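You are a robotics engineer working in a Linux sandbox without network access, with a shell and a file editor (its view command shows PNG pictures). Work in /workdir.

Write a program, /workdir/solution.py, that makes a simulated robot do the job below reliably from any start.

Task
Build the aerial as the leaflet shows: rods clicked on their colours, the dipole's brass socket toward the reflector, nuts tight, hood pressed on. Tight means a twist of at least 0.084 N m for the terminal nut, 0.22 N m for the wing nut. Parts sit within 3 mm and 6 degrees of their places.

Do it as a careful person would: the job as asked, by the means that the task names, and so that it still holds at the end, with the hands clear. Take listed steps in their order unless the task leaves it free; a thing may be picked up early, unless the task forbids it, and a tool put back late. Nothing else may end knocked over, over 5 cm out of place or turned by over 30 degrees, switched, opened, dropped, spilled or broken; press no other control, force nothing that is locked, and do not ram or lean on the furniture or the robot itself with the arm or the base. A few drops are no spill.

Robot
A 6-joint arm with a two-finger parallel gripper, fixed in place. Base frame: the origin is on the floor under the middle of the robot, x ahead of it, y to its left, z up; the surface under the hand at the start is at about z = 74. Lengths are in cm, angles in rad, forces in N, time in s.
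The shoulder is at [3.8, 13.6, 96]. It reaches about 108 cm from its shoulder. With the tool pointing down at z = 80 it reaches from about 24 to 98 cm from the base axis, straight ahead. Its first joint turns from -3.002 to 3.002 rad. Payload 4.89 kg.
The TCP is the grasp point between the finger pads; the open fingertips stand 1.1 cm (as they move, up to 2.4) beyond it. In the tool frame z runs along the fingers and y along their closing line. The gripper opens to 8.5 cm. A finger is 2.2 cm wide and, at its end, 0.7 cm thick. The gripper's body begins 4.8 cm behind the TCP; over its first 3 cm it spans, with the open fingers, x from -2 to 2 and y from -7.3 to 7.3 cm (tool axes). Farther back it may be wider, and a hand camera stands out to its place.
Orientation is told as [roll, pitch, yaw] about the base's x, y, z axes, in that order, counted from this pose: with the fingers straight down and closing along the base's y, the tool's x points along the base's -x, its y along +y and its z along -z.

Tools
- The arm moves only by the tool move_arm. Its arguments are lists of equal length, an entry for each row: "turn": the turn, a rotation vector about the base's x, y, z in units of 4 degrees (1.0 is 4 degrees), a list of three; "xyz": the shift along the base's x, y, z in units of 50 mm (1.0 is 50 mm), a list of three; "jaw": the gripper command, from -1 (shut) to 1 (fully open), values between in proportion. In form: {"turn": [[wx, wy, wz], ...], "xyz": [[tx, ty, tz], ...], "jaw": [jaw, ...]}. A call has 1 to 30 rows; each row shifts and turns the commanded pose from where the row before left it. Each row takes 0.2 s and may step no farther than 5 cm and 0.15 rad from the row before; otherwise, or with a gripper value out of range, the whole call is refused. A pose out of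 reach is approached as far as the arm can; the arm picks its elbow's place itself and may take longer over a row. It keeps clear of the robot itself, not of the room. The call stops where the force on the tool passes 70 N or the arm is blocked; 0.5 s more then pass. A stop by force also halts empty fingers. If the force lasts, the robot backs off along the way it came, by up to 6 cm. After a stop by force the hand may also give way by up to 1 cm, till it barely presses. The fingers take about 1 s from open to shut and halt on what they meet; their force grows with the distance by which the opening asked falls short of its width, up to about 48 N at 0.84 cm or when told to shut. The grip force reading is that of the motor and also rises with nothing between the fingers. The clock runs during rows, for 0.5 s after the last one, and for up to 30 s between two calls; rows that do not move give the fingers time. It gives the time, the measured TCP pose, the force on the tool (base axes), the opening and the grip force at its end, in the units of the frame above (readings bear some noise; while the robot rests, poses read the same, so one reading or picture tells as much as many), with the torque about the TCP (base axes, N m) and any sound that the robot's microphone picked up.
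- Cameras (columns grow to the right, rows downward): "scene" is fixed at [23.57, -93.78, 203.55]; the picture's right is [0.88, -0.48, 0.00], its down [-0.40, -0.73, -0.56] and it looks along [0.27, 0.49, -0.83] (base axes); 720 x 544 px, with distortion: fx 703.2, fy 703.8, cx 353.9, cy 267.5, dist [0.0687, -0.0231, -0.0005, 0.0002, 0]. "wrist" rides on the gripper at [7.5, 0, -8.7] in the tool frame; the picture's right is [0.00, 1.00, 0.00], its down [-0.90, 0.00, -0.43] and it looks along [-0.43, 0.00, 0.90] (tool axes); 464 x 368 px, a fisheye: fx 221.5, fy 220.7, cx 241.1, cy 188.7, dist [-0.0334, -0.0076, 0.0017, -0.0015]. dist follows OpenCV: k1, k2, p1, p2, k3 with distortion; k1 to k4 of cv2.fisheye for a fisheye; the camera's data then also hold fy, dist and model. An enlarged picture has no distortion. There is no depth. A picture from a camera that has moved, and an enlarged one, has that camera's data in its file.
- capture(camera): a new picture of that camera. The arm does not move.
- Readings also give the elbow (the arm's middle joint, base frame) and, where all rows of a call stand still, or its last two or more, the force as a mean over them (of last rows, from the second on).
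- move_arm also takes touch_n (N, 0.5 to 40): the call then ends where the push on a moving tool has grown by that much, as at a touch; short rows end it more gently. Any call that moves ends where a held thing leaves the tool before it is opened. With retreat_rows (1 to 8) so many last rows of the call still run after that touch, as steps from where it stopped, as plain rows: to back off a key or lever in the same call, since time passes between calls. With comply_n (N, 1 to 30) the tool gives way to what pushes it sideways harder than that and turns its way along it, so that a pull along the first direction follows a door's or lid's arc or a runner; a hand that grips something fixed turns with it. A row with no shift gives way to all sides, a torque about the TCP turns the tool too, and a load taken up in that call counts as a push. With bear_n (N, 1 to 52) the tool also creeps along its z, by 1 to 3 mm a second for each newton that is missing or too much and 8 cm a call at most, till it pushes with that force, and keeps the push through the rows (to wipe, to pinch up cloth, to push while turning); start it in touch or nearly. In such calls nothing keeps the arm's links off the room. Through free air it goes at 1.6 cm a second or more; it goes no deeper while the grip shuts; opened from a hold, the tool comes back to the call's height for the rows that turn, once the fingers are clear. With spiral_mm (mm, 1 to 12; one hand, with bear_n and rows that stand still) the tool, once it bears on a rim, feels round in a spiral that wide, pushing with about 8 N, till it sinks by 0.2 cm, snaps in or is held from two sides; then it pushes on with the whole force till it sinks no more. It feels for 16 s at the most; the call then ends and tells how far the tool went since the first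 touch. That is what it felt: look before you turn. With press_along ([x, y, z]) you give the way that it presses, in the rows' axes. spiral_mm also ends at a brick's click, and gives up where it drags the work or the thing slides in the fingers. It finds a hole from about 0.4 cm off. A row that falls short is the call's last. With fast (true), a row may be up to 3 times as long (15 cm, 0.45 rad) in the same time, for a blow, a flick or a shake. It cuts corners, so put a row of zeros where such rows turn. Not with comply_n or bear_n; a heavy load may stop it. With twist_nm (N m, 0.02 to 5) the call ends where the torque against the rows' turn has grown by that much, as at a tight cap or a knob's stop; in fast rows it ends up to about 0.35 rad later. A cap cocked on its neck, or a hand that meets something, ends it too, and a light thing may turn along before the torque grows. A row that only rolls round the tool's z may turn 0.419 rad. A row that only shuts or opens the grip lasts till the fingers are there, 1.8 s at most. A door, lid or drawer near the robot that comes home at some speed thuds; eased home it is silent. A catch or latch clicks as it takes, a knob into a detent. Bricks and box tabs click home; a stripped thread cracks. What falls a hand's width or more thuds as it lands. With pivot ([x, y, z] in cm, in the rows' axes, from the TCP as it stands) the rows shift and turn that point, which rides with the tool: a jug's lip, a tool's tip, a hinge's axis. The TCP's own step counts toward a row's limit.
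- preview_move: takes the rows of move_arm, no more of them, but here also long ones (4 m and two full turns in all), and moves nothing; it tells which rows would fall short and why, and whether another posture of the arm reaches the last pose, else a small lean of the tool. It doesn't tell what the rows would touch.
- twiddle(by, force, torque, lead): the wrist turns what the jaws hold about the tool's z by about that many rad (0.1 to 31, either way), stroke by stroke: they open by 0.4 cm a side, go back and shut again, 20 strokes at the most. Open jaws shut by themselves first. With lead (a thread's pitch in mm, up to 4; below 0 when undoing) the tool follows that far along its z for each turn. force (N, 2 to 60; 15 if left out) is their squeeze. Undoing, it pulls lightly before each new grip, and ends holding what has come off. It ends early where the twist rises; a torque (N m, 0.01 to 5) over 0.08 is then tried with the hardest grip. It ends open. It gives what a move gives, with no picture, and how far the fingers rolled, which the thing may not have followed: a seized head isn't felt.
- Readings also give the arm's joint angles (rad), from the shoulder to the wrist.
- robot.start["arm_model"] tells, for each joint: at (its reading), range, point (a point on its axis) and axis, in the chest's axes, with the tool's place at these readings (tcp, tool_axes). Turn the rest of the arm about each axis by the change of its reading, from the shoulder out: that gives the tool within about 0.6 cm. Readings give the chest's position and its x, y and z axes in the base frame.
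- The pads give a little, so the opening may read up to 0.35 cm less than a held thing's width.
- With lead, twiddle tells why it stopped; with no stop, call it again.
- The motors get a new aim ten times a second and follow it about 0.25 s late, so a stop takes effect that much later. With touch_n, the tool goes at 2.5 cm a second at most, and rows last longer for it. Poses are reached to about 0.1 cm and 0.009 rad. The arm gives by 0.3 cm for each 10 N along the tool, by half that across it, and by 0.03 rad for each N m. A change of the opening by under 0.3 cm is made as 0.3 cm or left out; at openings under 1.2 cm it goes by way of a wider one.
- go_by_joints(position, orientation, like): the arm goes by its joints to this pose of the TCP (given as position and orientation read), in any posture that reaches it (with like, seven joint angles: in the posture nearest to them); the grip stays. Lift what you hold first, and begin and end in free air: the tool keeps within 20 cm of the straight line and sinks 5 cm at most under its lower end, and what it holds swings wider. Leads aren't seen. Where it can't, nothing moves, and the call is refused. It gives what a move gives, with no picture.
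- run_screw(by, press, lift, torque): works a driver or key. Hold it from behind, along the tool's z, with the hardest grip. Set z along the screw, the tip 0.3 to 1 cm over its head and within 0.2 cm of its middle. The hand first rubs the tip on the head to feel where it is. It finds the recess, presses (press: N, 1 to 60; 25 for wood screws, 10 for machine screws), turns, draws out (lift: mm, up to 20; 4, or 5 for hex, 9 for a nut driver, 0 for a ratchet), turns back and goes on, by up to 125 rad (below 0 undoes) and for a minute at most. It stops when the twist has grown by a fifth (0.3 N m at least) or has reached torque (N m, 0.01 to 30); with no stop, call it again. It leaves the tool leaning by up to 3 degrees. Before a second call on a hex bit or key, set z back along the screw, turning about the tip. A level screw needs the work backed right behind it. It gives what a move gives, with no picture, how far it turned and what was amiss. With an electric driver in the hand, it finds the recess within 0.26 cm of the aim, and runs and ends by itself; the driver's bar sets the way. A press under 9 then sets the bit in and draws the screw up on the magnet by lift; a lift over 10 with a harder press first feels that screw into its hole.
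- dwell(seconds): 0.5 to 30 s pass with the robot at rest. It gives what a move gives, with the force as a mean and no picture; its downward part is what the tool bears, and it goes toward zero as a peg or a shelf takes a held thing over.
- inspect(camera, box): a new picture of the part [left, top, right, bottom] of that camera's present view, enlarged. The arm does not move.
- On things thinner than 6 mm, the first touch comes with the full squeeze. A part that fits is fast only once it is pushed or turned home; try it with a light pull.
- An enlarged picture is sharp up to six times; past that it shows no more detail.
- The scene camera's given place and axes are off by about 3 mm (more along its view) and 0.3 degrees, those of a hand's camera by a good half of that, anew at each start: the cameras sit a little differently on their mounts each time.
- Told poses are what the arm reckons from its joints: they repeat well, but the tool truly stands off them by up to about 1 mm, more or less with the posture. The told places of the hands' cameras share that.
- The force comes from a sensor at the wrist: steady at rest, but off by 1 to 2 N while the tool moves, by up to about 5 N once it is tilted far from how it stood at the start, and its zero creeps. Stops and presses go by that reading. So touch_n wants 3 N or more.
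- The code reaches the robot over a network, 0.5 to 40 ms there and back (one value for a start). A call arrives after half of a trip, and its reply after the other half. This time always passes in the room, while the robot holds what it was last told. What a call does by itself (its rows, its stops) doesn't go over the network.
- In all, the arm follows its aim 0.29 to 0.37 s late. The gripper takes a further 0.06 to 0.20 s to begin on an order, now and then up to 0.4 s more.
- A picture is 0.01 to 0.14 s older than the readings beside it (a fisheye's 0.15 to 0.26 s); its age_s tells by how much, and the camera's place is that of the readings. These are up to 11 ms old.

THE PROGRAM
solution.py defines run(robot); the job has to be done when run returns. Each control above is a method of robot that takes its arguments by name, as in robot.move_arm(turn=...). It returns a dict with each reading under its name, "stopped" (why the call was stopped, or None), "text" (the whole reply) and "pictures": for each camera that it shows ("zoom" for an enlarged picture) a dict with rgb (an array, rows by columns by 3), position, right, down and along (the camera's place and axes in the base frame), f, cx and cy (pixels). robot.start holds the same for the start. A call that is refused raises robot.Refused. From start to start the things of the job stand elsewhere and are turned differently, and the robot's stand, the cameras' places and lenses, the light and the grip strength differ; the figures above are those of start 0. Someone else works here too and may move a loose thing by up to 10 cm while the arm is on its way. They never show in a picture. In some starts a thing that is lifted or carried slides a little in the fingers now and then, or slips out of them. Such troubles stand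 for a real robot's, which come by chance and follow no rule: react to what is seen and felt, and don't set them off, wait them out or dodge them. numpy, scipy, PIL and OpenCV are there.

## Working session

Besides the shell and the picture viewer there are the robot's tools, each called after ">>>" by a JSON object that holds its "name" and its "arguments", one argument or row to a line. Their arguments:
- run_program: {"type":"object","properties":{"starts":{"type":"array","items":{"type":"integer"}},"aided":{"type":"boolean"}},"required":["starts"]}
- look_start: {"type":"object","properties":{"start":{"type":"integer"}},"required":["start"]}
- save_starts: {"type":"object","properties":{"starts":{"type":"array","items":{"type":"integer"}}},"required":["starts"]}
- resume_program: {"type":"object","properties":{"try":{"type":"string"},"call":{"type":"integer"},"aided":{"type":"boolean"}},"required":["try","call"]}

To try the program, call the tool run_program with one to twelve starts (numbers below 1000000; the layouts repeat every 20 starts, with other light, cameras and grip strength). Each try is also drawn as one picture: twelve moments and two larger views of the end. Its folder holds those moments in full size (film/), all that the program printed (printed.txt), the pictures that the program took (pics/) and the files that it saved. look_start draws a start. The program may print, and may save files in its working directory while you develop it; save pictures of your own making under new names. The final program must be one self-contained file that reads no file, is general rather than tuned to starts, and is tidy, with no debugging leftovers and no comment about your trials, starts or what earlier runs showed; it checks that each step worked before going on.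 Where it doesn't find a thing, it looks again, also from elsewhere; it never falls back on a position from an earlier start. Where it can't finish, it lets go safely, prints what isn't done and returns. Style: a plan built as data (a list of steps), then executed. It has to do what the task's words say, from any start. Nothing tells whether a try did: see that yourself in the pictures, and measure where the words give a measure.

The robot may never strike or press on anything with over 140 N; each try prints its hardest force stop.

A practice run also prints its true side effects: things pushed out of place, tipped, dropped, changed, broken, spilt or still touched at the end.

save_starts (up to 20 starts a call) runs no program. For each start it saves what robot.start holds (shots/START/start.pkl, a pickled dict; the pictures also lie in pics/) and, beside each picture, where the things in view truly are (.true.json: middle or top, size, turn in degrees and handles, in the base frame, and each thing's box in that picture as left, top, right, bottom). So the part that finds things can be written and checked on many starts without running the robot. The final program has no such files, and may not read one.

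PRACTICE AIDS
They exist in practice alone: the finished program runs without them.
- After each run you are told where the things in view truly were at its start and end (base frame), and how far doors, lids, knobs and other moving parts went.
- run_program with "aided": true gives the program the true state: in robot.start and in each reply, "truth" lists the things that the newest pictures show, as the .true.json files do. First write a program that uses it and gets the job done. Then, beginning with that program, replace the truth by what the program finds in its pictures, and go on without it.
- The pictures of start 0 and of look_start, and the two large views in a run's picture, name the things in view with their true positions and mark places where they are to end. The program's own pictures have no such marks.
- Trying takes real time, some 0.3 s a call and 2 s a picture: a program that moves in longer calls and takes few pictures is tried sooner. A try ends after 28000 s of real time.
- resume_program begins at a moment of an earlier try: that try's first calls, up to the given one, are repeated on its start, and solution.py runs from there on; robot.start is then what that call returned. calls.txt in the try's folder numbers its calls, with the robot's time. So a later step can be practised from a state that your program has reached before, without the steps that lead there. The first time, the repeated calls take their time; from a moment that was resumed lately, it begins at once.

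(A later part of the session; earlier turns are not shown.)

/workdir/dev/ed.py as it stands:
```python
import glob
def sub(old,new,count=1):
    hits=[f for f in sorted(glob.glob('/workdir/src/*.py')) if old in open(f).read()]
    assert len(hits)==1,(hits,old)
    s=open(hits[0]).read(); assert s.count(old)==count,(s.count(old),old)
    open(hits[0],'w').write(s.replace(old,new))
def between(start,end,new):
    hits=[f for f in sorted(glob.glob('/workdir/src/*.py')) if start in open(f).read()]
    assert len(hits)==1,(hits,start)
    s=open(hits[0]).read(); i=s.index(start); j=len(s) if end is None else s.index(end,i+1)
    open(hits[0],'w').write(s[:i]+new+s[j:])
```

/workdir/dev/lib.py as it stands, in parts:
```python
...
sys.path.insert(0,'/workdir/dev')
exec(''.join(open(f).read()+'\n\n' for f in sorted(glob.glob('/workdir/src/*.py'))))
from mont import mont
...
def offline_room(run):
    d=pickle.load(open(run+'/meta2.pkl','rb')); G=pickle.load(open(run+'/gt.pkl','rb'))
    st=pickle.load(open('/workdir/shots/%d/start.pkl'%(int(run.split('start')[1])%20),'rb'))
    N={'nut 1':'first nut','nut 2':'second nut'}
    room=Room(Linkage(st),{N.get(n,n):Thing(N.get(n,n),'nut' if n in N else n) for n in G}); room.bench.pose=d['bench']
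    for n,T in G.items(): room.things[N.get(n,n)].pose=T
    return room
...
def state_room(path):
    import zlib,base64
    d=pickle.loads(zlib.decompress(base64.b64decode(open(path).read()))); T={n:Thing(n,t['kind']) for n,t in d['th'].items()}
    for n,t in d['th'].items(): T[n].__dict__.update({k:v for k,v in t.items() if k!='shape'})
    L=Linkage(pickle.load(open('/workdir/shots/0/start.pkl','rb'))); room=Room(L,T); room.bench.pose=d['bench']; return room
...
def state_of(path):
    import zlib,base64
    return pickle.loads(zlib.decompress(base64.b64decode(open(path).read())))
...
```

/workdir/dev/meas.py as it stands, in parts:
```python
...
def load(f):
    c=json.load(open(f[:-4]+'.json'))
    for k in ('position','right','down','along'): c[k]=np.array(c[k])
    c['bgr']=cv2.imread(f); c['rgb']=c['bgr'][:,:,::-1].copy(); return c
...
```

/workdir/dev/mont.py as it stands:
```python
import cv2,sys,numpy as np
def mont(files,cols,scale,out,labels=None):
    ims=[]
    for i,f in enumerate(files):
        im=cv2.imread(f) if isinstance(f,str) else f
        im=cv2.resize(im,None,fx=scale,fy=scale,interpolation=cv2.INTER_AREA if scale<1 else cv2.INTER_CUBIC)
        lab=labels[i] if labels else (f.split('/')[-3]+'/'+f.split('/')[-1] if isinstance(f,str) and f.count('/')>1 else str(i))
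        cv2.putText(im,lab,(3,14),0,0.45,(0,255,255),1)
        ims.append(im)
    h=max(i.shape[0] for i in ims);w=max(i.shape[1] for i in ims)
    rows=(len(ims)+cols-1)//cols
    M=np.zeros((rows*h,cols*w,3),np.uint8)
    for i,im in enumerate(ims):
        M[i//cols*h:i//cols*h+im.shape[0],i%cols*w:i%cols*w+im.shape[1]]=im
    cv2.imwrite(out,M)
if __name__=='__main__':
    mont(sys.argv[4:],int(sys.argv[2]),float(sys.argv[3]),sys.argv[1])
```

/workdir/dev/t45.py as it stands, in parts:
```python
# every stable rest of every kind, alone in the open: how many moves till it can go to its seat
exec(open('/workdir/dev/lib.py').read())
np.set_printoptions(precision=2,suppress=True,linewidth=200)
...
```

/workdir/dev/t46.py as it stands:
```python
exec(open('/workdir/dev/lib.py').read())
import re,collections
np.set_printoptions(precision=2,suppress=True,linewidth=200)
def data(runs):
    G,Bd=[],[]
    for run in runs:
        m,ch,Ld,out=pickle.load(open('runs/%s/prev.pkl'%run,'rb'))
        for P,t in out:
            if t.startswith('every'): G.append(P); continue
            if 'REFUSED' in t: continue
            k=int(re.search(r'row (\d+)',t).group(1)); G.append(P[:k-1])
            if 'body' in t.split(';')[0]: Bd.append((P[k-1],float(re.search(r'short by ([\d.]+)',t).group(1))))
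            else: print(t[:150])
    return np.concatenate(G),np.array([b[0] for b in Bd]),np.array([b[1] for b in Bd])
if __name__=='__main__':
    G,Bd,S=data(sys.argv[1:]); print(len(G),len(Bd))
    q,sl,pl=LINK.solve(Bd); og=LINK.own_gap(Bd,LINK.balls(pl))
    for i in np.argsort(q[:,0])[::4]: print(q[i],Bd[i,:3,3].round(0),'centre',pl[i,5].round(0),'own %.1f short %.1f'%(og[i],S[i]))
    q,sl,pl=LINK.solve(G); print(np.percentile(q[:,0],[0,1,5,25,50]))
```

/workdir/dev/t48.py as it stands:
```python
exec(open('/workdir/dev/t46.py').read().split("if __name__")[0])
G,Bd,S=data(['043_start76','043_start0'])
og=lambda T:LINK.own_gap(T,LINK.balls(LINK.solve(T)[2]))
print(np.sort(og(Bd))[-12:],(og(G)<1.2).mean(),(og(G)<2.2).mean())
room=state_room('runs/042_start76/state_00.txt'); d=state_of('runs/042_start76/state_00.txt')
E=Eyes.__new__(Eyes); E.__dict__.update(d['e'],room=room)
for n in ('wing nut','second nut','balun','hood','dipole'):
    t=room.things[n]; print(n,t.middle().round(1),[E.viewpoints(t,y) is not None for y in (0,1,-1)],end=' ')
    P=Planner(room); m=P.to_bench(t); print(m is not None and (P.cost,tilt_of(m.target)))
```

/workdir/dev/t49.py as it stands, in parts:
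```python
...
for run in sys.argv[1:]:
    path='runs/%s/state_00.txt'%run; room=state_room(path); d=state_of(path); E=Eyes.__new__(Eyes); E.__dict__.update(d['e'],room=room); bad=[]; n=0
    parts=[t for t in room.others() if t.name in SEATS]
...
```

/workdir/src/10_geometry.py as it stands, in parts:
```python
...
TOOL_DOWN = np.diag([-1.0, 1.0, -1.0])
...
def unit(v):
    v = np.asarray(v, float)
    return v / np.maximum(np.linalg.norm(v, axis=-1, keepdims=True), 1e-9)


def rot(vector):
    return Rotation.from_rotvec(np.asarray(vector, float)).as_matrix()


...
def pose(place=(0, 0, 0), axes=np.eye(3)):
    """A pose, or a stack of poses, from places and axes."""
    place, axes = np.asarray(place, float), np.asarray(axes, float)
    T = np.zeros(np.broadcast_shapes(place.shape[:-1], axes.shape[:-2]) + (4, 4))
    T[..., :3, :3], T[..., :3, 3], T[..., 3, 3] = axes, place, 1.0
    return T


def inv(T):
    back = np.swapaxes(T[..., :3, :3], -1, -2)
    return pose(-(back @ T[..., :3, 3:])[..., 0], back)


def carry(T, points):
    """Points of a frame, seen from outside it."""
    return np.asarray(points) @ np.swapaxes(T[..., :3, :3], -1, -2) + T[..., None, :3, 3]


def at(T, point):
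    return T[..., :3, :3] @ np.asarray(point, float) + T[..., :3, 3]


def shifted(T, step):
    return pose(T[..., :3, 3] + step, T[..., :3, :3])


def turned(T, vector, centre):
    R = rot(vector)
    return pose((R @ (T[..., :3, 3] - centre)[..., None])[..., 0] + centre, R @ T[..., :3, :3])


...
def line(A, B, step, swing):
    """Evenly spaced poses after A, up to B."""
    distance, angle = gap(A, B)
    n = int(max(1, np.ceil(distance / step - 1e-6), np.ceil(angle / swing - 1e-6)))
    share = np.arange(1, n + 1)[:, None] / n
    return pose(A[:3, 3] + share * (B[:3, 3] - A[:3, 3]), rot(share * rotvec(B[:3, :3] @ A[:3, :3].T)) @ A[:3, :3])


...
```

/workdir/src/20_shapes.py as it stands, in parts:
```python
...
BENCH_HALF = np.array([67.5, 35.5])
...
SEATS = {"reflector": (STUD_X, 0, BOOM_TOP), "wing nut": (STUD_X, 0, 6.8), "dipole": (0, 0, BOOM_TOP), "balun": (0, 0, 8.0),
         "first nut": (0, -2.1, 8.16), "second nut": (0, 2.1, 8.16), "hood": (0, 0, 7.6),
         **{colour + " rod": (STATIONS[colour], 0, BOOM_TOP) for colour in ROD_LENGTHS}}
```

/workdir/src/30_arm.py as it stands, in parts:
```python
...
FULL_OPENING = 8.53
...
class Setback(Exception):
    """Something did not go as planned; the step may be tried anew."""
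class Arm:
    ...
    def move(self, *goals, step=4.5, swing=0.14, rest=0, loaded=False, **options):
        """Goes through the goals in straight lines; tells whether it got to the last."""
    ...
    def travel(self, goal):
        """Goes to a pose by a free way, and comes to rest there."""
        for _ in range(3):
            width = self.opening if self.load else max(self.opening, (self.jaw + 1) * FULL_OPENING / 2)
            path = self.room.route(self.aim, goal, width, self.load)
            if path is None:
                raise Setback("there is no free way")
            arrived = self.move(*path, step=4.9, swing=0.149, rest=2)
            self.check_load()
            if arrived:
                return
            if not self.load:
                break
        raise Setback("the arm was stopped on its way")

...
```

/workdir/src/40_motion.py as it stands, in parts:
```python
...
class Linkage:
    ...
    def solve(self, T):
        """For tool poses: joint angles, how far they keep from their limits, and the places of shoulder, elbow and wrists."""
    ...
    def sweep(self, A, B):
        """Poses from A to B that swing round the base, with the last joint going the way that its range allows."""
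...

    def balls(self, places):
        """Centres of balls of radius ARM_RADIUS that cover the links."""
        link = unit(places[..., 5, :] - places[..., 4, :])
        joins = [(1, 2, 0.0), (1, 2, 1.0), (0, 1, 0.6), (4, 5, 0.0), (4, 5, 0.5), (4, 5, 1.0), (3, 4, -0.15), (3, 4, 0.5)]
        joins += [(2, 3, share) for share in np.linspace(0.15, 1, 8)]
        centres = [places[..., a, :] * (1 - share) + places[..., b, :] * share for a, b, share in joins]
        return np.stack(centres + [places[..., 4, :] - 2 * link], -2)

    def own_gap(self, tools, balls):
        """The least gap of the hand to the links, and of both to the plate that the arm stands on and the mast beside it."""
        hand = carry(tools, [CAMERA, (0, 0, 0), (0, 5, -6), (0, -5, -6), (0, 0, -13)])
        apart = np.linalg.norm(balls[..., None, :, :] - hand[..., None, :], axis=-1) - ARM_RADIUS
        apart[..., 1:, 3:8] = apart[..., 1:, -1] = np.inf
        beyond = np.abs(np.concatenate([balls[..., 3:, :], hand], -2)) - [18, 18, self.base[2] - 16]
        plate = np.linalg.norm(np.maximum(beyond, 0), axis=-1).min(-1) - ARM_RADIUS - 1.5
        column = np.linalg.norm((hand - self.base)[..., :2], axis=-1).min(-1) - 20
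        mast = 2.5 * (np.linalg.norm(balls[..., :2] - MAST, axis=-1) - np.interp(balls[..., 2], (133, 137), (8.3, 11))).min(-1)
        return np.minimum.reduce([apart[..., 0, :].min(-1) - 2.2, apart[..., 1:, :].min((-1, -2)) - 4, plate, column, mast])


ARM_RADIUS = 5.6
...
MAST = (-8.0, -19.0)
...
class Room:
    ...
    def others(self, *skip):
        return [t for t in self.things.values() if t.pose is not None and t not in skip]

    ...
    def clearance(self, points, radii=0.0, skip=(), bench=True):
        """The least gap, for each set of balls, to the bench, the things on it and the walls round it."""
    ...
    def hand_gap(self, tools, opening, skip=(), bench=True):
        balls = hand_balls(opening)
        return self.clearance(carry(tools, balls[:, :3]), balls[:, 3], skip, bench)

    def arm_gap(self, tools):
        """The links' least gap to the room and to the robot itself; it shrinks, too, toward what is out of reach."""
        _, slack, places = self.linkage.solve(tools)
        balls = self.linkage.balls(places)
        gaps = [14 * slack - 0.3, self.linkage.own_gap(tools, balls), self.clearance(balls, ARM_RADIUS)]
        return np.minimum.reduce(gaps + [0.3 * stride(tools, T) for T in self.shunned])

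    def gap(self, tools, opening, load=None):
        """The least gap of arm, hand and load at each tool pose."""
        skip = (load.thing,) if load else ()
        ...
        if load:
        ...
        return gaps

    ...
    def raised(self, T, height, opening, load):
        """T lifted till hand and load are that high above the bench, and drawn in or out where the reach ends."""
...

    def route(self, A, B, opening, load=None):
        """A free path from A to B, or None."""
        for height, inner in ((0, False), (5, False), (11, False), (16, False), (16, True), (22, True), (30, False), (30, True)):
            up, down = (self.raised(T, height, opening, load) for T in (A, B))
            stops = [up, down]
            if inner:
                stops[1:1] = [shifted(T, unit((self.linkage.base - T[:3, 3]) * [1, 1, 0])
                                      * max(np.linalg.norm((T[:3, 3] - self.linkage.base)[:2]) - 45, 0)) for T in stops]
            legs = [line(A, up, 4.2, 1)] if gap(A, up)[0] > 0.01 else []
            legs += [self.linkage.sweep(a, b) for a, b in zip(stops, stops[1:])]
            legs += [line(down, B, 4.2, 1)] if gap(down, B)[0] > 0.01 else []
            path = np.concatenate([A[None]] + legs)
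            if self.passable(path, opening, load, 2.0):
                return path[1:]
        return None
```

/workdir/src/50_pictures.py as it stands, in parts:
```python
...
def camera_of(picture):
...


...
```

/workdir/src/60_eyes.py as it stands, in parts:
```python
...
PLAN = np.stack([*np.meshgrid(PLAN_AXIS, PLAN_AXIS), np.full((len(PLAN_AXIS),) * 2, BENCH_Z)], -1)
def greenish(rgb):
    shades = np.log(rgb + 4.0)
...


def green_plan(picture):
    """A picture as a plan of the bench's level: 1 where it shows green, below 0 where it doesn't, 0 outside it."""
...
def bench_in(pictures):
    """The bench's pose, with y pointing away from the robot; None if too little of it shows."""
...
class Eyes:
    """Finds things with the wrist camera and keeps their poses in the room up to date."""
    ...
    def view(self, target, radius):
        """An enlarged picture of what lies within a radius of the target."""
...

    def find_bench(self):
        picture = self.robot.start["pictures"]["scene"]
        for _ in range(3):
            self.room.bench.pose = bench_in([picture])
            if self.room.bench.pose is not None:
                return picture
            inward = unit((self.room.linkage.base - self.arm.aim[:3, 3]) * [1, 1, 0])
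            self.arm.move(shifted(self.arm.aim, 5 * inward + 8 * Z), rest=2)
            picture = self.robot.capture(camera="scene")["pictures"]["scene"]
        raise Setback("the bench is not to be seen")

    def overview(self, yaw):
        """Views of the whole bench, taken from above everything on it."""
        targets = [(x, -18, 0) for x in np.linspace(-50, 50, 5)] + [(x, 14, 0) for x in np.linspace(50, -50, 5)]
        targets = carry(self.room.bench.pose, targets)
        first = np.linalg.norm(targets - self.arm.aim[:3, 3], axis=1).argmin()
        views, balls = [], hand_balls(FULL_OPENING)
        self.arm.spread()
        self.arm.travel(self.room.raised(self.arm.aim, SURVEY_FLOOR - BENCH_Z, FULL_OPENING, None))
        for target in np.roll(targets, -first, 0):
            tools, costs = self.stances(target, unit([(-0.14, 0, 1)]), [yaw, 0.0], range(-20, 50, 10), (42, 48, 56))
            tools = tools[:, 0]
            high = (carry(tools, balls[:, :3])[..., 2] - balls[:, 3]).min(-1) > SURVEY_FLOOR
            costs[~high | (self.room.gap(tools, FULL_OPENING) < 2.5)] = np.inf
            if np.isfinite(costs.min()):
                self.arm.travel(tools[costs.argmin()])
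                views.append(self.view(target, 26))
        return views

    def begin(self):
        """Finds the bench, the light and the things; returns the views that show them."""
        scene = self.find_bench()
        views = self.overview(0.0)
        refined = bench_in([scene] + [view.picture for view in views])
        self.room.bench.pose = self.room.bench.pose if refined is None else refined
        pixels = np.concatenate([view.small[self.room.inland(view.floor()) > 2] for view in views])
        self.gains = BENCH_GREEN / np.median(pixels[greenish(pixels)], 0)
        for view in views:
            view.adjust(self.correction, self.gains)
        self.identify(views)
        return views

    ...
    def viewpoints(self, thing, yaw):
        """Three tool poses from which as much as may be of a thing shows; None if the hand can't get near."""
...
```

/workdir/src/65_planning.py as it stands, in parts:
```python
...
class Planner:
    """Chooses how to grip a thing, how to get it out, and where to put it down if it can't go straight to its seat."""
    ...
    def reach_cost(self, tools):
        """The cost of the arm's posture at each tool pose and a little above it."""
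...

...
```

```bash
cd /workdir; cat src/50_pictures.py
```

```text
# ---------------------------------------------------------------- pictures

# Each material: how much its colour scatters, then its colours from deep shade to full light.
PALETTE = {
    "bench": (0.1, (18, 34, 27), (40, 67, 57), (54, 87, 75), (69, 104, 91), (108, 146, 130)),
    "red": (0.3, (20, 3, 2), (58, 7, 6), (140, 29, 23), (163, 42, 38), (183, 80, 75)),
    "orange": (0.35, (31, 9, 2), (73, 30, 5), (164, 84, 22), (191, 99, 33), (198, 125, 67)),
    "yellow": (0.4, (26, 20, 1), (70, 60, 3), (160, 146, 16), (190, 173, 34), (203, 189, 80)),
    "green": (0.25, (2, 15, 3), (6, 48, 11), (25, 103, 37), (44, 126, 56), (76, 148, 85)),
    "blue": (0.28, (1, 3, 10), (4, 16, 46), (23, 58, 124), (40, 77, 150), (72, 104, 166)),
    "navy": (0.16, (2, 6, 12), (9, 20, 33), (23, 41, 61), (36, 56, 81), (56, 75, 98)),
    "black": (0.1, (2, 3, 3), (5, 7, 6), (16, 18, 18), (44, 48, 46), (105, 113, 107)),
    "brass": (0.42, (9, 8, 0), (31, 32, 3), (95, 71, 7), (200, 173, 47), (255, 225, 69)),
    "wood": (0.16, (26, 21, 9), (69, 56, 31), (125, 105, 66), (155, 133, 87), (190, 160, 107)),
    "grey": (0.16, (17, 23, 21), (35, 42, 40), (101, 110, 109), (132, 141, 140), (178, 186, 184)),
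    "metal": (0.26, (15, 24, 23), (60, 73, 71), (122, 134, 129), (214, 225, 218), (238, 251, 246)),
    "paper": (0.16, (16, 25, 28), (66, 70, 62), (146, 155, 141), (175, 181, 164), (203, 208, 192)),
    "circuit": (0.22, (6, 29, 12), (18, 68, 34), (30, 92, 49), (52, 114, 70), (67, 135, 86)),
    "core": (0.5, (2, 3, 1), (6, 7, 4), (42, 22, 15), (123, 63, 32), (195, 113, 58)),
}
MATERIALS = list(PALETTE)
VIVID = ["brass", "circuit", *ROD_LENGTHS]  # these can be told from the floor and the walls, too
SHADE_RANKS = (0.0, 0.12, 0.5, 0.88, 1.0)
BENCH_GREEN = np.array([55, 88, 76])
LEVELS = 56


def colour_bins(rgb):
    """The cell of each colour in a cube that is finer toward black."""
    cells = np.minimum(np.sqrt(np.maximum(rgb, 0) / 290) * LEVELS, LEVELS - 1).astype(np.int32)
    return (cells[..., 0] * LEVELS + cells[..., 1]) * LEVELS + cells[..., 2]


def colour_density(scatter, *shades, n=100000):
    """How likely a material is to show each cell of the colour cube."""
    dice = np.random.default_rng(0)
    light = dice.random(n)
    roots = np.array([np.interp(light, SHADE_RANKS, channel) for channel in np.sqrt(shades).T]).T
    blur = scatter * np.exp(0.4 * dice.normal(size=(n, 1))) * (dice.normal(size=(n, 3)) + 1.5 * dice.normal(size=(n, 1)))
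    counts = np.bincount(colour_bins(np.maximum(roots + blur, 0) ** 2), minlength=LEVELS ** 3)
    return gaussian_filter(counts.reshape((LEVELS,) * 3) / n, 0.5).ravel()


@functools.cache
def densities():
    return np.array([colour_density(*PALETTE[name]) for name in MATERIALS], np.float32)


@functools.cache
def stray_density():
    """How likely a colour is for something that has not been accounted for."""
    return 0.25 * densities().mean(0) + 0.05 / LEVELS ** 3


@functools.cache
def hand_shape(opening):
    """The part of the hand that the wrist camera sees, in the tool's frame."""
    tip, y = fingertip(opening), opening / 2
    spans = [(1.2, y - 0.06, y + 0.85, tip - 3.9, tip + 0.1), (0.9, y + 0.6, y + 1.45, tip - 3.9, tip - 0.5),
             (1.6, y - 0.2, y + 3.3, tip - 6, tip - 3.7), (2.1, 0, 7.5, -10, -4.0)]
    return Shape([box("black", both(x), (s * y0, s * y1), (z0, z1)) for x, y0, y1, z0, z1 in spans for s in both(1)], spacing=9)


def camera_of(picture):
    return pose(picture["position"], np.c_[picture["right"], picture["down"], picture["along"]])


class View:
    """An enlarged picture of the wrist camera. Colours are weighed at half its size, edges are sought in full."""

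    def __init__(self, picture, tool, opening):
        self.picture, self.tool, self.opening = picture, tool, opening
        self.rgb, self.f, self.centre = picture["rgb"], picture["f"], np.array([picture["cx"], picture["cy"]])
        self.told = inv(tool) @ camera_of(picture)
        self.small = cv2.resize(self.rgb, None, fx=0.5, fy=0.5, interpolation=cv2.INTER_AREA)
        self.adjust(pose(), np.ones(3))

    def adjust(self, correction, gains):
        """Applies the correction of the camera's mount and the white balance."""
        self.camera = self.tool @ correction @ self.told
        glare = self.small.min(-1, keepdims=True) > 230
        self.eye, self.bins = self.camera[:3, 3], colour_bins(np.where(glare, PALETTE["metal"][-1], self.small * gains))
        self.smooth = cv2.GaussianBlur(np.sqrt(self.rgb * gains / 255 + 0.02).astype(np.float32), (0, 0), 0.9)
        self.layers = {}

    def project(self, points):
        """Pixels and depths of points."""
        local = carry(inv(self.camera), points)
        return local[..., :2] / np.maximum(local[..., 2:], 1.0) * self.f + self.centre, local[..., 2]

    def cells(self, pixels):
        """Flat places of pixels in the half-size picture, and whether they are in it."""
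        rows, columns = self.bins.shape
        u, v = np.floor((pixels[..., 0] + 0.5) / 2).astype(int), np.floor((pixels[..., 1] + 0.5) / 2).astype(int)
        inside = (u >= 0) & (u < columns) & (v >= 0) & (v < rows)
        return np.where(inside, v * columns + u, 0), inside

    def grid(self):
        v, u = 2.0 * np.indices(self.bins.shape) + 0.5
        return np.stack([(u - self.centre[0]) / self.f, (v - self.centre[1]) / self.f, np.ones_like(u)], -1)

    def floor(self, height=0.0):
        """Where each half-size pixel meets a level at this height above the bench."""
        rays = self.grid @ self.camera[:3, :3].T
        return self.eye + rays * (BENCH_Z + height - self.eye[2]) / np.minimum(rays[..., 2:], -0.05)

    def layer(self, shape, T):
        """Windows of the half-size picture with the depth at which each solid of a shape is seen, and its material."""
        key = id(shape), T.tobytes()
        if key not in self.layers:
            local, windows = inv(T) @ self.camera, []
            for i, corners in enumerate(shape.corners):
                pixels, depth = self.project(carry(T, corners))
                low, high = np.clip([pixels.min(0) / 2, pixels.max(0) / 2 + 2], 0, self.bins.shape[::-1]).astype(int)
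                if (high > low).all() and depth.max() > 1:
                    window = np.s_[low[1]:high[1], low[0]:high[0]]
                    rays = self.grid[window]
                    enter, leave = shape.spans(local[:3, 3], rays.reshape(-1, 3) @ local[:3, :3].T, slice(i, i + 1))
                    seen = np.where((leave > enter) & (enter > 0), enter, np.inf).reshape(rays.shape[:2])
                    windows.append((window, seen, MATERIALS.index(shape.solids[i].colour)))
            self.layers[key] = windows
        return self.layers[key]

    def expect(self, things):
        """Depth and material that the hand and the known things lead one to expect at each half-size pixel."""
        depth, material = np.full(self.bins.shape, np.inf, np.float32), np.zeros(self.bins.shape, int)
        for shape, T in [(hand_shape(round(self.opening, 1)), self.tool)] + [(t.shape, t.pose) for t in things]:
            for window, seen, index in self.layer(shape, T):
                material[window][seen < depth[window]] = index
                depth[window] = np.minimum(depth[window], seen)
        return depth, material


class Evidence:
    """How much each pixel of a view speaks for each material of a shape (-1 to 1), given the known things."""

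    def __init__(self, view, shape, known):
        self.view, self.shape = view, shape
        depth, material = view.expect(known)
        self.depth = cv2.erode(depth, np.ones((3, 3))).ravel()
        kernel = np.ones((5, 5))
        near = [cv2.erode(material.astype(np.uint8), kernel), cv2.dilate(material.astype(np.uint8), kernel), material]
        expected = np.max([densities()[m, view.bins] for m in near], 0) + stray_density()[view.bins]
        self.colours = sorted({s.colour for s in shape.solids}, key=[s.colour for s in shape.solids].index)
        likely = np.array([densities()[MATERIALS.index(c), view.bins] for c in self.colours])
        telling = np.isfinite(depth) | np.isin(self.colours, VIVID)[:, None, None]
        self.maps = ((likely - expected) / (likely + expected) * telling).reshape(len(self.colours), -1)
        self.colour_of = np.array([self.colours.index(s.colour) for s in shape.solids])[shape.skin_solid]
        self.shiny = np.array([s.colour == "metal" for s in shape.solids])[shape.skin_solid]

    def weigh(self, poses, some=slice(None)):
        """For each pose, the area that speaks for it less that against it, and the whole area seen."""
        shape, view = self.shape, self.view
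        result = np.zeros((2, len(poses)))
        pixels, depth = view.project(at(poses, shape.middle))
        reach = 1.4 * shape.radius * view.f / np.maximum(depth, 1)[:, None]
        near = ((pixels > -reach) & (pixels < len(view.rgb) + reach)).all(-1)
        if near.any():
            poses = poses[near]
            areas = shape.shown[:, some][np.argmax((at(inv(poses), view.eye) - shape.middle) @ DIRECTIONS.T, -1)]
            local = carry((inv(view.camera) @ poses).astype(np.float32), shape.skin[some, :3].astype(np.float32))
            cells, inside = view.cells(local[..., :2] / np.maximum(local[..., 2:], 1) * view.f + view.centre.astype(np.float32))
            areas = areas * (inside & (local[..., 2] < self.depth[cells] + 0.3))
            if self.shiny.any():
                upward = poses[:, 2, :3] @ shape.skin[some, 3:6].T
                areas = areas * np.where(self.shiny[some], np.clip(2.5 * upward - 0.2, 0, 1), 1)
            result[:, near] = (areas * self.maps[self.colour_of[some], cells]).sum(-1), areas.sum(-1)
        return result

    def spots(self):
        """Rows of the camera's place, a place on the bench that shows the main material, and the area that it stands for."""
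        strong = cv2.blur(self.maps[0].reshape(self.view.bins.shape), (3, 3)) > 0.3
        places, eye = self.view.floor(1.5)[strong], self.view.eye
        return np.c_[eye + 0 * places, places, np.square(places - eye).sum(-1) * (2 / self.view.f) ** 2]
```

>>> {"name": "save_starts", "arguments": {
  "starts": [120,121,122,123,124,125,126,127,128,129,130,131,132,133,134,135,136,137,138,139]
}}

```text
shots/120: start.pkl, pics/000_scene.true.json, pics/000_wrist.true.json
shots/121: start.pkl, pics/000_scene.true.json, pics/000_wrist.true.json
shots/122: start.pkl, pics/000_scene.true.json, pics/000_wrist.true.json
shots/123: start.pkl, pics/000_scene.true.json, pics/000_wrist.true.json
shots/124: start.pkl, pics/000_scene.true.json, pics/000_wrist.true.json
shots/125: start.pkl, pics/000_scene.true.json, pics/000_wrist.true.json
shots/126: start.pkl, pics/000_scene.true.json, pics/000_wrist.true.json
shots/127: start.pkl, pics/000_scene.true.json, pics/000_wrist.true.json
shots/128: start.pkl, pics/000_scene.true.json, pics/000_wrist.true.json
shots/129: start.pkl, pics/000_scene.true.json, pics/000_wrist.true.json
shots/130: start.pkl, pics/000_scene.true.json, pics/000_wrist.true.json
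shots/131: start.pkl, 
shots/132: start.pkl, 
shots/133: start.pkl, 
shots/134: start.pkl, pics/000_scene.true.json, pics/000_wrist.true.json
shots/135: start.pkl, pics/000_scene.true.json, pics/000_wrist.true.json
shots/136: start.pkl, 
shots/137: start.pkl, pics/000_scene.true.json, pics/000_wrist.true.json
shots/138: start.pkl, 
shots/139: start.pkl, pics/000_scene.true.json, pics/000_wrist.true.json
```

>>> {"name": "save_starts", "arguments": {
  "starts": [140,141,142,143,144,145,146,147,148,149,150,151,152,153,154,155,156,157,158,159]
}}

```text
shots/140: start.pkl, pics/000_scene.true.json, pics/000_wrist.true.json
shots/141: start.pkl, pics/000_scene.true.json, pics/000_wrist.true.json
shots/142: start.pkl, pics/000_scene.true.json, pics/000_wrist.true.json
shots/143: start.pkl, pics/000_scene.true.json, pics/000_wrist.true.json
shots/144: start.pkl, pics/000_scene.true.json, pics/000_wrist.true.json
shots/145: start.pkl, pics/000_scene.true.json, pics/000_wrist.true.json
shots/146: start.pkl, pics/000_scene.true.json, pics/000_wrist.true.json
shots/147: start.pkl, pics/000_scene.true.json, pics/000_wrist.true.json
shots/148: start.pkl, pics/000_scene.true.json, pics/000_wrist.true.json
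shots/149: start.pkl, pics/000_scene.true.json, pics/000_wrist.true.json
shots/150: start.pkl, pics/000_scene.true.json, pics/000_wrist.true.json
shots/151: start.pkl, 
shots/152: start.pkl, 
shots/153: start.pkl, 
shots/154: start.pkl, pics/000_scene.true.json, pics/000_wrist.true.json
shots/155: start.pkl, pics/000_scene.true.json, pics/000_wrist.true.json
shots/156: start.pkl, 
shots/157: start.pkl, pics/000_scene.true.json, pics/000_wrist.true.json
shots/158: start.pkl, 
shots/159: start.pkl, pics/000_scene.true.json, pics/000_wrist.true.json
```

>>> {"name": "save_starts", "arguments": {
  "starts": [160,161,162,163,164,165,166,167,168,169,170,171,172,173,174,175,176,177,178,179]
}}

```text
shots/160: start.pkl, pics/000_scene.true.json, pics/000_wrist.true.json
shots/161: start.pkl, pics/000_scene.true.json, pics/000_wrist.true.json
shots/162: start.pkl, pics/000_scene.true.json, pics/000_wrist.true.json
shots/163: start.pkl, pics/000_scene.true.json, pics/000_wrist.true.json
shots/164: start.pkl, pics/000_scene.true.json, pics/000_wrist.true.json
shots/165: start.pkl, pics/000_scene.true.json, pics/000_wrist.true.json
shots/166: start.pkl, pics/000_scene.true.json, pics/000_wrist.true.json
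shots/167: start.pkl, pics/000_scene.true.json, pics/000_wrist.true.json
shots/168: start.pkl, pics/000_scene.true.json, pics/000_wrist.true.json
shots/169: start.pkl, pics/000_scene.true.json, pics/000_wrist.true.json
shots/170: start.pkl, pics/000_scene.true.json, pics/000_wrist.true.json
shots/171: start.pkl, 
shots/172: start.pkl, 
shots/173: start.pkl, 
shots/174: start.pkl, pics/000_scene.true.json, pics/000_wrist.true.json
shots/175: start.pkl, pics/000_scene.true.json, pics/000_wrist.true.json
shots/176: start.pkl, 
shots/177: start.pkl, pics/000_scene.true.json, pics/000_wrist.true.json
shots/178: start.pkl, 
shots/179: start.pkl, pics/000_scene.true.json, pics/000_wrist.true.json
```

```bash
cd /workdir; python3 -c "
import pickle
s=pickle.load(open('shots/85/start.pkl','rb'))
for k,p in s['pictures'].items(): print(k,{a:b for a,b in p.items() if a!='rgb'})"
```

```text
scene {'position': array([ 18.53, 113.74, 174.55]), 'right': array([-0.8865, -0.4628,  0.    ]), 'down': array([-0.3054,  0.5849, -0.7514]), 'along': array([ 0.3478, -0.6661, -0.6599]), 'f': 682.4, 'cx': 353.9, 'cy': 267.5, 'fy': 683.0, 'dist': array([ 0.0687, -0.0231, -0.0005,  0.0002,  0.    ]), 'model': 'radial', 'age_s': 0.107}
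wrist {'position': array([ 42.68, -30.9 , 119.38]), 'right': array([-1.5e-03,  1.0e+00,  3.0e-04]), 'down': array([0.902 , 0.0012, 0.4318]), 'along': array([ 4.318e-01,  8.000e-04, -9.020e-01]), 'f': 221.5, 'cx': 241.1, 'cy': 188.7, 'fy': 220.7, 'dist': array([-0.0334, -0.0076,  0.0017, -0.0015]), 'model': 'fisheye', 'age_s': 0.217}
```

```bash
cd /workdir; cat > tmp/e.py <<'E'
import sys; sys.path.insert(0,'/workdir/dev')
from ed import *
between('def green_plan(picture):','def bench_in(','''def green_plan(picture):
    """A picture as a plan of the bench's level: 1 where it shows green, below 0 where it doesn't, 0 outside it."""
    local = carry(inv(camera_of(picture)), PLAN)
    angle = np.arctan2(np.linalg.norm(local[..., :2], axis=-1), local[..., 2])[..., None]
    off = angle if picture.get("model") == "fisheye" else np.tan(np.minimum(angle, 1.0))
    off = off * (1 + np.polyval([*picture.get("dist", (0, 0))[1::-1], 0], off ** 2))
    pixels = np.where(angle < 1.15, unit(local[..., :2]) * off * picture["f"] + [picture["cx"], picture["cy"]], -9)
    green = greenish(cv2.GaussianBlur(picture["rgb"], (0, 0), 1.2)).astype(np.float32)
    return cv2.remap(1.4 * green - 0.4, pixels.astype(np.float32), None, cv2.INTER_LINEAR)


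''')
E
python3 tmp/e.py; cat > dev/t50.py <<'E'
exec(open('/workdir/dev/lib.py').read().replace("''.join(open(f).read()+","''.join(open(f).read().replace('best, found = 0.4, None','best, found = 0.0, None').replace('    if found is not None and inv(found)','    globals()[\"BEST\"]=best\\n    if found is not None and inv(found)')+"))
R='044_start80 039_start61 037_start62 037_start63 039_start64 039_start65 037_start66 039_start67 039_start68 037_start69 039_start70 042_start71 042_start72 042_start73 044_start74 042_start75 042_start76 044_start77 044_start78 044_start79'.split()
TB=[state_of('runs/%s/state_00.txt'%r)['bench'] for r in R]; rows=[]
for n in sorted(int(d) for d in os.listdir('shots') if d.isdigit()):
    p=pickle.load(open('shots/%d/start.pkl'%n,'rb'))['pictures']; r=[n]
    for use in (['scene'],['scene','wrist']):
        T=bench_in([p[k] for k in use]); e=inv(TB[n%20])@T; r+=[BEST,e[0,3],e[1,3],np.degrees(np.arctan2(e[1,0],e[0,0]))]
    rows.append(r)
rows=np.array(rows); np.set_printoptions(precision=2,suppress=True,linewidth=200)
print(len(rows)); print(rows[np.argsort(rows[:,1])[:8]]); print(rows[np.argsort(-np.abs(rows[:,6:9]).sum(1))[:8]]); print(np.percentile(np.abs(rows[:,1:]),[0,50,90,100],axis=0))
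E
timeout 550 python3 dev/t50.py
```

```text
100
[[ 85.     0.4   -2.     0.     0.     0.58   0.     0.     0.  ]
 [102.     0.44  -0.27   0.09   1.     0.65   0.    -1.     0.  ]
 [  8.     0.46   4.    -1.     0.     0.57   1.    -1.     0.  ]
 [122.     0.48  -1.    -1.     0.     0.62   0.    -1.     0.  ]
 [161.     0.48   1.     0.     0.     0.51   1.     0.     0.  ]
 [162.     0.48   0.    -1.     0.     0.6    1.    -1.     0.  ]
 [107.     0.49   2.    -2.     0.     0.57   1.    -1.     0.  ]
 [139.     0.49   0.     0.     0.     0.64   0.     0.     0.  ]]
[[  9.     0.64   3.    -2.     0.     0.68   3.    -2.     0.  ]
 [160.     0.55  -3.    -1.     0.     0.59  -3.    -2.     0.  ]
 [135.     0.5    1.    -3.     0.     0.55   1.    -3.     0.  ]
 [142.     0.52   1.76  -1.87   1.     0.58   2.    -2.     0.  ]
 [144.     0.63   2.    -1.     0.     0.66   2.    -2.     0.  ]
 [113.     0.6    3.    -1.     0.     0.64   2.    -2.     0.  ]
 [106.     0.62   2.    -1.     0.     0.68   1.26  -1.19  -1.  ]
 [156.     0.61   0.4   -1.99  -1.     0.63   1.    -2.    -0.  ]]
[[0.4  0.   0.   0.   0.51 0.   0.   0.  ]
 [0.58 1.   1.   0.   0.67 1.   1.   0.  ]
 [0.64 2.   1.   0.   0.72 2.   2.   0.  ]
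 [0.67 4.   3.   1.   0.74 3.   3.   1.  ]]
```

```bash
cd /workdir; cat > tmp/e.py <<'E'
import sys; sys.path.insert(0,'/workdir/dev')
from ed import *
between('    def find_bench(self):','    def overview(','''    def find_bench(self):
        """Finds the bench in the first pictures, or else with the hand raised and turned; returns the pictures."""
        pictures = list(self.robot.start["pictures"].values())
        for yaw in (0.8, -1.6, 0.8):
            self.room.bench.pose = bench_in(pictures)
            if self.room.bench.pose is not None:
                return pictures
            self.arm.move(pose((*self.arm.aim[:2, 3], 120), rot(yaw * Z) @ self.arm.aim[:3, :3]), rest=2)
            pictures += [self.robot.capture(camera=name)["pictures"][name] for name in ("scene", "wrist")]
        raise Setback("the bench is not to be seen")

''')
sub('''        scene = self.find_bench()
        views = self.overview(0.0)
        refined = bench_in([scene] + [view.picture for view in views])''','''        pictures = self.find_bench()
        views = self.overview(0.0)
        refined = bench_in(pictures + [view.picture for view in views])''')
sub("best, found = 0.4, None","best, found = 0.35, None")
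E
python3 tmp/e.py; tail -22 runs/045_start76/log.txt | cut -c1-200; cat > dev/t51.py <<'E'
exec(open('/workdir/dev/lib.py').read())
np.set_printoptions(precision=2,suppress=True,linewidth=200)
d=state_of(sys.argv[1]); room=state_room(sys.argv[1]); A=d['a']['aim']; op=d['a']['opening']; print(A,op,d['a']['jaw'])
for T in [A]+[shifted(A,h*Z) for h in (1,2,4,7,11)]:
    q,s,pl=room.linkage.solve(T); b=room.linkage.balls(pl)
    print(q,'slack %.2f own %.2f arm %.2f hand %.2f open %.2f'%(s,room.linkage.own_gap(T,b),room.clearance(b,ARM_RADIUS),room.hand_gap(T,op),room.hand_gap(T,FULL_OPENING)))
E
ls runs/045_start76/state*; timeout 100 python3 dev/t51.py runs/045_start76/state_13.txt
```

```text
 686 study red rod True [21.2 -55.1 75.5] tilt 0 lift 0.00 ERR [-0.01 -0.06 0.00] tilt 0/0
 686 pick red rod w2.00 lean 0/0 hold [0.00 0.00 2.52] out [0.0 0.0 3.0] to [52.9 -48.0 80.0] tilt 0
 692   gripped 2.0
 694   in_hand red rod near [0.09 -0.07 0.00][0.0 0.0 0.0] 0.39 far [0.28 -0.15 -0.17][-0.0 4.8 -0.0] 0.47 ERR [-0.07 -0.03 0.00] tilt 0/0
 696     move_arm {'touch_n': 5} 9 p [52.96 -47.95 82.95] F [-0.6 0.8 -0.2] M [-0.09 -0.06 -0.01] op 2.0 stopped in row 9: touch 
 697   brought red rod [0.02 0.01 0.12]
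 703     move_arm {'touch_n': 3} 13 p [52.92 -48.01 84.33] F [0.3 0.1 0.3] M [-0.03 0.02 0.00] op 0.0 stopped in row 8: touch 
 708     move_arm {} 2 p [52.89 -48.01 84.19] F [-3.0 4.8 20.2] M [0.13 0.09 0.00] op 0.0  heard: snap
 709 === done True click_on red rod t 1085.7 cpu 264
 709 === done True make_room orange rod t 1085.7 cpu 264
 718 study orange rod True [93.8 -13.6 75.0] tilt 89 lift 0.00 ERR [-0.09 0.01 0.00] tilt 90/90
 718 pick orange rod w2.52 lean 34/54 hold [0.96 0.00 2.46] out [-0.0 0.0 3.0] to [84.5 -33.6 75.2] tilt 0
 724   gripped 2.57
 726   in_hand orange rod near [-0.06 -0.02 -0.00][-0.0 0.0 0.0] 0.45 far [-0.03 -0.03 -0.07][-0.0 2.9 0.0] 0.45 ERR [0.03 0.04 0.00] tilt 0/1
 728     move_arm {'touch_n': 3} 8 p [85.13 -31.06 76.26] F [0.9 1.1 1.8] M [0.07 0.02 0.01] op 2.57 stopped in row 8: touch 
 731 SETBACK there is no free way op [2.57, 2.57, 3.67, 3.67]
 731 SETBACK there is no free way op [2.57, 2.57, 3.67, 3.67]
 731 SETBACK there is no free way op [2.57, 2.57, 3.67, 3.67]
 731 SETBACK there is no free way op [2.57, 2.57, 3.67, 3.67]
 731 SETBACK there is no free way op [2.57, 2.57, 3.67, 3.67]
 731 === done False click_on orange rod t 1118.9 cpu 268
 731 FAILED click_on orange rod
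runs/045_start76/state_00.txt
runs/045_start76/state_01.txt
runs/045_start76/state_02.txt
runs/045_start76/state_03.txt
runs/045_start76/state_04.txt
runs/045_start76/state_05.txt
runs/045_start76/state_06.txt
runs/045_start76/state_07.txt
runs/045_start76/state_08.txt
runs/045_start76/state_09.txt
runs/045_start76/state_10.txt
runs/045_start76/state_11.txt
runs/045_start76/state_12.txt
runs/045_start76/state_13.txt
[[ -0.15  -0.97  -0.21  85.86]
 [ -0.55   0.26  -0.79 -28.3 ]
 [  0.82   0.    -0.57  78.26]
 [  0.     0.     0.     1.  ]] 3.67 1.0
[-0.26  1.22  0.84  2.07  2.53 -1.58] slack 0.39 own 2.18 arm 3.00 hand 2.05 open 2.76
[-0.26  1.2   0.85  2.06  2.53 -1.58] slack 0.39 own 2.18 arm 3.00 hand 2.71 open 3.00
[-0.26  1.19  0.85  2.04  2.53 -1.58] slack 0.39 own 2.18 arm 3.00 hand 3.00 open 3.00
[-0.26  1.16  0.85  2.02  2.53 -1.58] slack 0.39 own 2.18 arm 3.00 hand 3.00 open 3.00
[-0.26  1.12  0.85  1.97  2.53 -1.58] slack 0.39 own 2.18 arm 3.00 hand 3.00 open 3.00
[-0.26  1.08  0.83  1.91  2.53 -1.58] slack 0.39 own 2.18 arm 3.00 hand 3.00 open 3.00
```

```bash
cd /workdir; cat >> dev/t51.py <<'E'
E=Eyes.__new__(Eyes); E.__dict__.update(d['e'],room=room); t=room.things[sys.argv[2]]
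tools=E.viewpoints(t,0); print(tools[:,:3,3],room.linkage.solve(tools)[:2],room.gap(tools,8.53))
def passable(path,opening,load,margin):
    fine = np.concatenate([path[:1]] + [line(a, b, 1.2, 0.1) for a, b in zip(path, path[1:])]); q,s,pl=room.linkage.solve(fine); b=room.linkage.balls(pl)
    g=np.array([room.linkage.own_gap(fine,b),room.clearance(b,ARM_RADIUS),room.hand_gap(fine,opening),14*s-.3]); i=g.min(0).argmin()
    print(len(fine),'min own/arm/hand/slack',g.min(1),'at',i,q[i],fine[i,:3,3]); return False
room.passable=passable
for T in tools[[0,-1]]: room.route(A,T,8.53)
E
timeout 100 python3 dev/t51.py runs/045_start76/state_13.txt "orange rod" | tail -26
```

```text
[-0.26  1.2   0.85  2.06  2.53 -1.58] slack 0.39 own 2.18 arm 3.00 hand 2.71 open 3.00
[-0.26  1.19  0.85  2.04  2.53 -1.58] slack 0.39 own 2.18 arm 3.00 hand 3.00 open 3.00
[-0.26  1.16  0.85  2.02  2.53 -1.58] slack 0.39 own 2.18 arm 3.00 hand 3.00 open 3.00
[-0.26  1.12  0.85  1.97  2.53 -1.58] slack 0.39 own 2.18 arm 3.00 hand 3.00 open 3.00
[-0.26  1.08  0.83  1.91  2.53 -1.58] slack 0.39 own 2.18 arm 3.00 hand 3.00 open 3.00
[[ 83.78 -42.53  87.06]
 [ 79.55 -31.37  83.89]
 [ 90.54 -26.73  87.06]] (array([[-0.67,  0.95,  0.95,  2.16,  1.5 , -0.26],
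       [-0.59,  0.78,  1.37,  2.41,  1.52, -0.18],
       [-0.46,  0.95,  0.95,  2.16,  1.56, -0.06]]), array([0.82, 0.82, 0.82])) [3. 3. 3.]
35 min own/arm/hand/slack [1.4  3.   2.42 5.21] at 7 [-0.34  1.15  0.83  2.03  2.32 -1.29] [ 85.64 -31.21  80.07]
37 min own/arm/hand/slack [1.4  3.   2.76 5.21] at 9 [-0.34  1.13  0.83  2.01  2.32 -1.29] [ 85.64 -31.21  81.85]
43 min own/arm/hand/slack [1.4  3.   2.76 5.21] at 15 [-0.34  1.08  0.81  1.93  2.32 -1.29] [ 85.64 -31.21  86.62]
51 min own/arm/hand/slack [1.4  3.   2.76 5.21] at 19 [-0.34  1.03  0.77  1.85  2.32 -1.29] [ 85.64 -31.21  91.46]
135 min own/arm/hand/slack [0.99 3.   2.76 5.21] at 57 [-0.28  0.21  2.17  2.32  2.37 -1.28] [ 48.04 -16.02  91.47]
148 min own/arm/hand/slack [0.99 3.   2.76 5.21] at 65 [-0.28  0.1   2.1   2.14  2.37 -1.28] [ 48.04 -16.02  97.47]
83 min own/arm/hand/slack [1.4  3.   2.76 5.15] at 35 [-0.34  1.    0.48  1.52  2.32 -1.29] [ 85.64 -31.21 105.46]
167 min own/arm/hand/slack [0.99 3.   2.76 5.21] at 73 [-0.28 -0.    1.98  1.91  2.37 -1.28] [ 48.04 -16.02 105.47]
33 min own/arm/hand/slack [1.07 3.   2.76 5.21] at 7 [-0.3   1.15  0.84  2.04  2.32 -1.23] [ 86.88 -27.98  80.19]
35 min own/arm/hand/slack [1.07 3.   2.76 5.21] at 9 [-0.3   1.13  0.83  2.01  2.32 -1.23] [ 86.88 -27.98  81.94]
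41 min own/arm/hand/slack [1.07 3.   2.76 5.21] at 15 [-0.3   1.08  0.81  1.94  2.32 -1.23] [ 86.88 -27.98  86.62]
49 min own/arm/hand/slack [1.07 3.   2.76 5.21] at 19 [-0.3   1.03  0.77  1.85  2.32 -1.23] [ 86.88 -27.98  91.45]
133 min own/arm/hand/slack [0.74 3.   2.76 5.21] at 57 [-0.25  0.21  2.18  2.33  2.37 -1.24] [ 48.49 -14.8   91.47]
146 min own/arm/hand/slack [0.74 3.   2.76 5.21] at 65 [-0.25  0.1   2.11  2.15  2.37 -1.24] [ 48.49 -14.8   97.47]
81 min own/arm/hand/slack [1.07 3.   2.76 5.21] at 35 [-0.3   0.99  0.49  1.53  2.32 -1.23] [ 86.88 -27.98 105.45]
165 min own/arm/hand/slack [0.74 3.   2.76 5.21] at 73 [-0.25 -0.    1.98  1.92  2.37 -1.24] [ 48.49 -14.8  105.47]
```

```bash
cd /workdir; cat > tmp/e.py <<'E'
import sys; sys.path.insert(0,'/workdir/dev')
from ed import *
sub('''        mast = 2.5 * (np.linalg.norm(balls[..., :2] - MAST, axis=-1) - np.interp(balls[..., 2], (133, 137), (8.3, 11))).min(-1)
        return np.minimum.reduce([apart[..., 0, :].min(-1) - 2.2, apart[..., 1:, :].min((-1, -2)) - 4, plate, column, mast])''',
'''        mast = (np.linalg.norm(balls[..., :2] - MAST, axis=-1) - np.interp(balls[..., 2], (133, 137), (8.3, 11))).min(-1)
        links = np.minimum(apart[..., 0, :].min(-1) - 2.9, apart[..., 1:, :].min((-1, -2)) - 4.7)
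        return np.minimum.reduce([2.5 * links, 2.5 * mast, plate, column])''')
sub('''    def balls(self, places):''','''    def straightened(self, T):
        """T with the hand swung about the wrist into the plane of the arm."""
        q, _, places = self.solve(T)
        return turned(T, (q[4] - np.pi / 2) * unit(places[5] - places[4]), places[5])

    def drawn_in(self, T):
        inward = (self.base - T[:3, 3]) * [1, 1, 0]
        return shifted(T, unit(inward) * max(np.linalg.norm(inward) - 45, 0))

    def balls(self, places):''')
between('    def route(self, A, B',None,'''    def route(self, A, B, opening, load=None, margin=2.0):
        """A free path from A to B, as low and direct as may be; None if there is none."""
        straight, inner = self.linkage.straightened, self.linkage.drawn_in
        for height, *detours in ((0,), (5,), (11,), (16,), (16, straight), (16, inner), (22, straight, inner), (30,), (30, inner)):
            stops = [self.raised(T, height, opening, load) for T in (A, B)]
            for i, detour in enumerate(detours):
                stops[i + 1:i + 1] = [self.raised(detour(T), height, opening, load) for T in stops[i:i + 2]]
            legs = [line(A, stops[0], 4.2, 1)] if gap(A, stops[0])[0] > 0.01 else []
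            legs += [self.linkage.sweep(a, b) for a, b in zip(stops, stops[1:])]
            legs += [line(stops[-1], B, 4.2, 1)] if gap(stops[-1], B)[0] > 0.01 else []
            path = np.concatenate([A[None]] + legs)
            if self.passable(path, opening, load, margin):
                return path[1:]
        return None
''')
sub('''            path = self.room.route(self.aim, goal, width, self.load)
            if path is None:
                raise Setback("there is no free way")
''','''            paths = (self.room.route(self.aim, goal, width, self.load, margin) for margin in (2.0, 0.9))
            path = next((path for path in paths if path is not None), None)
            if path is None:
                raise Setback("there is no free way")
''')
E
python3 tmp/e.py; cat > dev/t52.py <<'E'
# routes between random awkward poses and viewpoints
exec(open('/workdir/dev/lib.py').read())
np.set_printoptions(precision=2,suppress=True,linewidth=200)
dice=np.random.default_rng(0)
for path in sys.argv[1:]:
    d=state_of(path); room=state_room(path); L=room.linkage; E=Eyes.__new__(Eyes); E.__dict__.update(d['e'],room=room); P=Planner(room)
    T=L.straightened(d['a']['aim']); print(L.solve(T)[0],L.solve(d['a']['aim'])[0])
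    VP=[E.viewpoints(t,0) for t in room.others() if t.name in SEATS and not t.built]; c=[0,0,0]; t0=time.time()
    while sum(c)<120:
        a=dice.uniform(-np.pi,np.pi); p=at(room.bench.pose,(*(dice.uniform(-1,1,2)*(BENCH_HALF-5)),dice.uniform(3,6)))
        A=pose(p,rot(dice.uniform(.5,1.1)*np.array([np.cos(a),np.sin(a),0]))@rot(dice.uniform(-3.1,3.1)*Z)@TOOL_DOWN)
        if not np.isfinite(P.reach_cost(A[None])[0]) or room.arm_gap(A)<1.2 or room.hand_gap(shifted(A,np.array([0,1,2,3,5,8])[:,None]*Z),3.6).min()<.3: continue
        B=VP[dice.integers(len(VP))][0]; k=0 if room.route(A,B,3.6) is not None else 1 if room.route(A,B,3.6,None,.9) is not None else 2; c[k]+=1
        if k==2: print('  fail',p,L.solve(A)[0],room.arm_gap(A),room.arm_gap(shifted(A,np.array([3,6,10,15,20])[:,None]*Z)))
    print(path,c,time.time()-t0)
E
timeout 500 python3 dev/t52.py runs/045_start76/state_13.txt runs/044_start74/state_00.txt runs/045_start88/state_08.txt;  timeout 100 python3 dev/t48.py | head -1
```

```text
[-0.26  1.22  0.84  2.07  1.57 -1.58] [-0.26  1.22  0.84  2.07  2.53 -1.58]
runs/045_start76/state_13.txt [118, 2, 0] 7.0208423137664795
[ 0.09  0.66  1.44  2.11  1.57 -0.31] [ 0.09  0.66  1.44  2.11  1.57 -0.31]
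runs/044_start74/state_00.txt [119, 1, 0] 4.51175856590271
[-0.36  0.23  1.99  2.22  1.57  0.46] [-0.36  0.23  1.99  2.22  1.57  0.46]
  fail [ 97.19 -35.19  77.31] [-0.71  1.38  0.71  2.67  0.67  2.15] 3.0 [3. 3. 3. 3. 3.]
runs/045_start88/state_08.txt [119, 0, 1] 5.853113889694214
[-0.53 -0.47 -0.42 -0.4  -0.38  0.2   0.44  0.6   0.61  0.7   0.9   0.92] 0.029476149264368985 0.03777427073257649Traceback (most recent call last):
  File "/workdir/dev/t48.py", line 9, in <module>
    P=Planner(room); m=P.to_bench(t); print(m is not None and (P.cost,tilt_of(m.target)))
                                                               ^^^^^^
AttributeError: 'Planner' object has no attribute 'cost'
```

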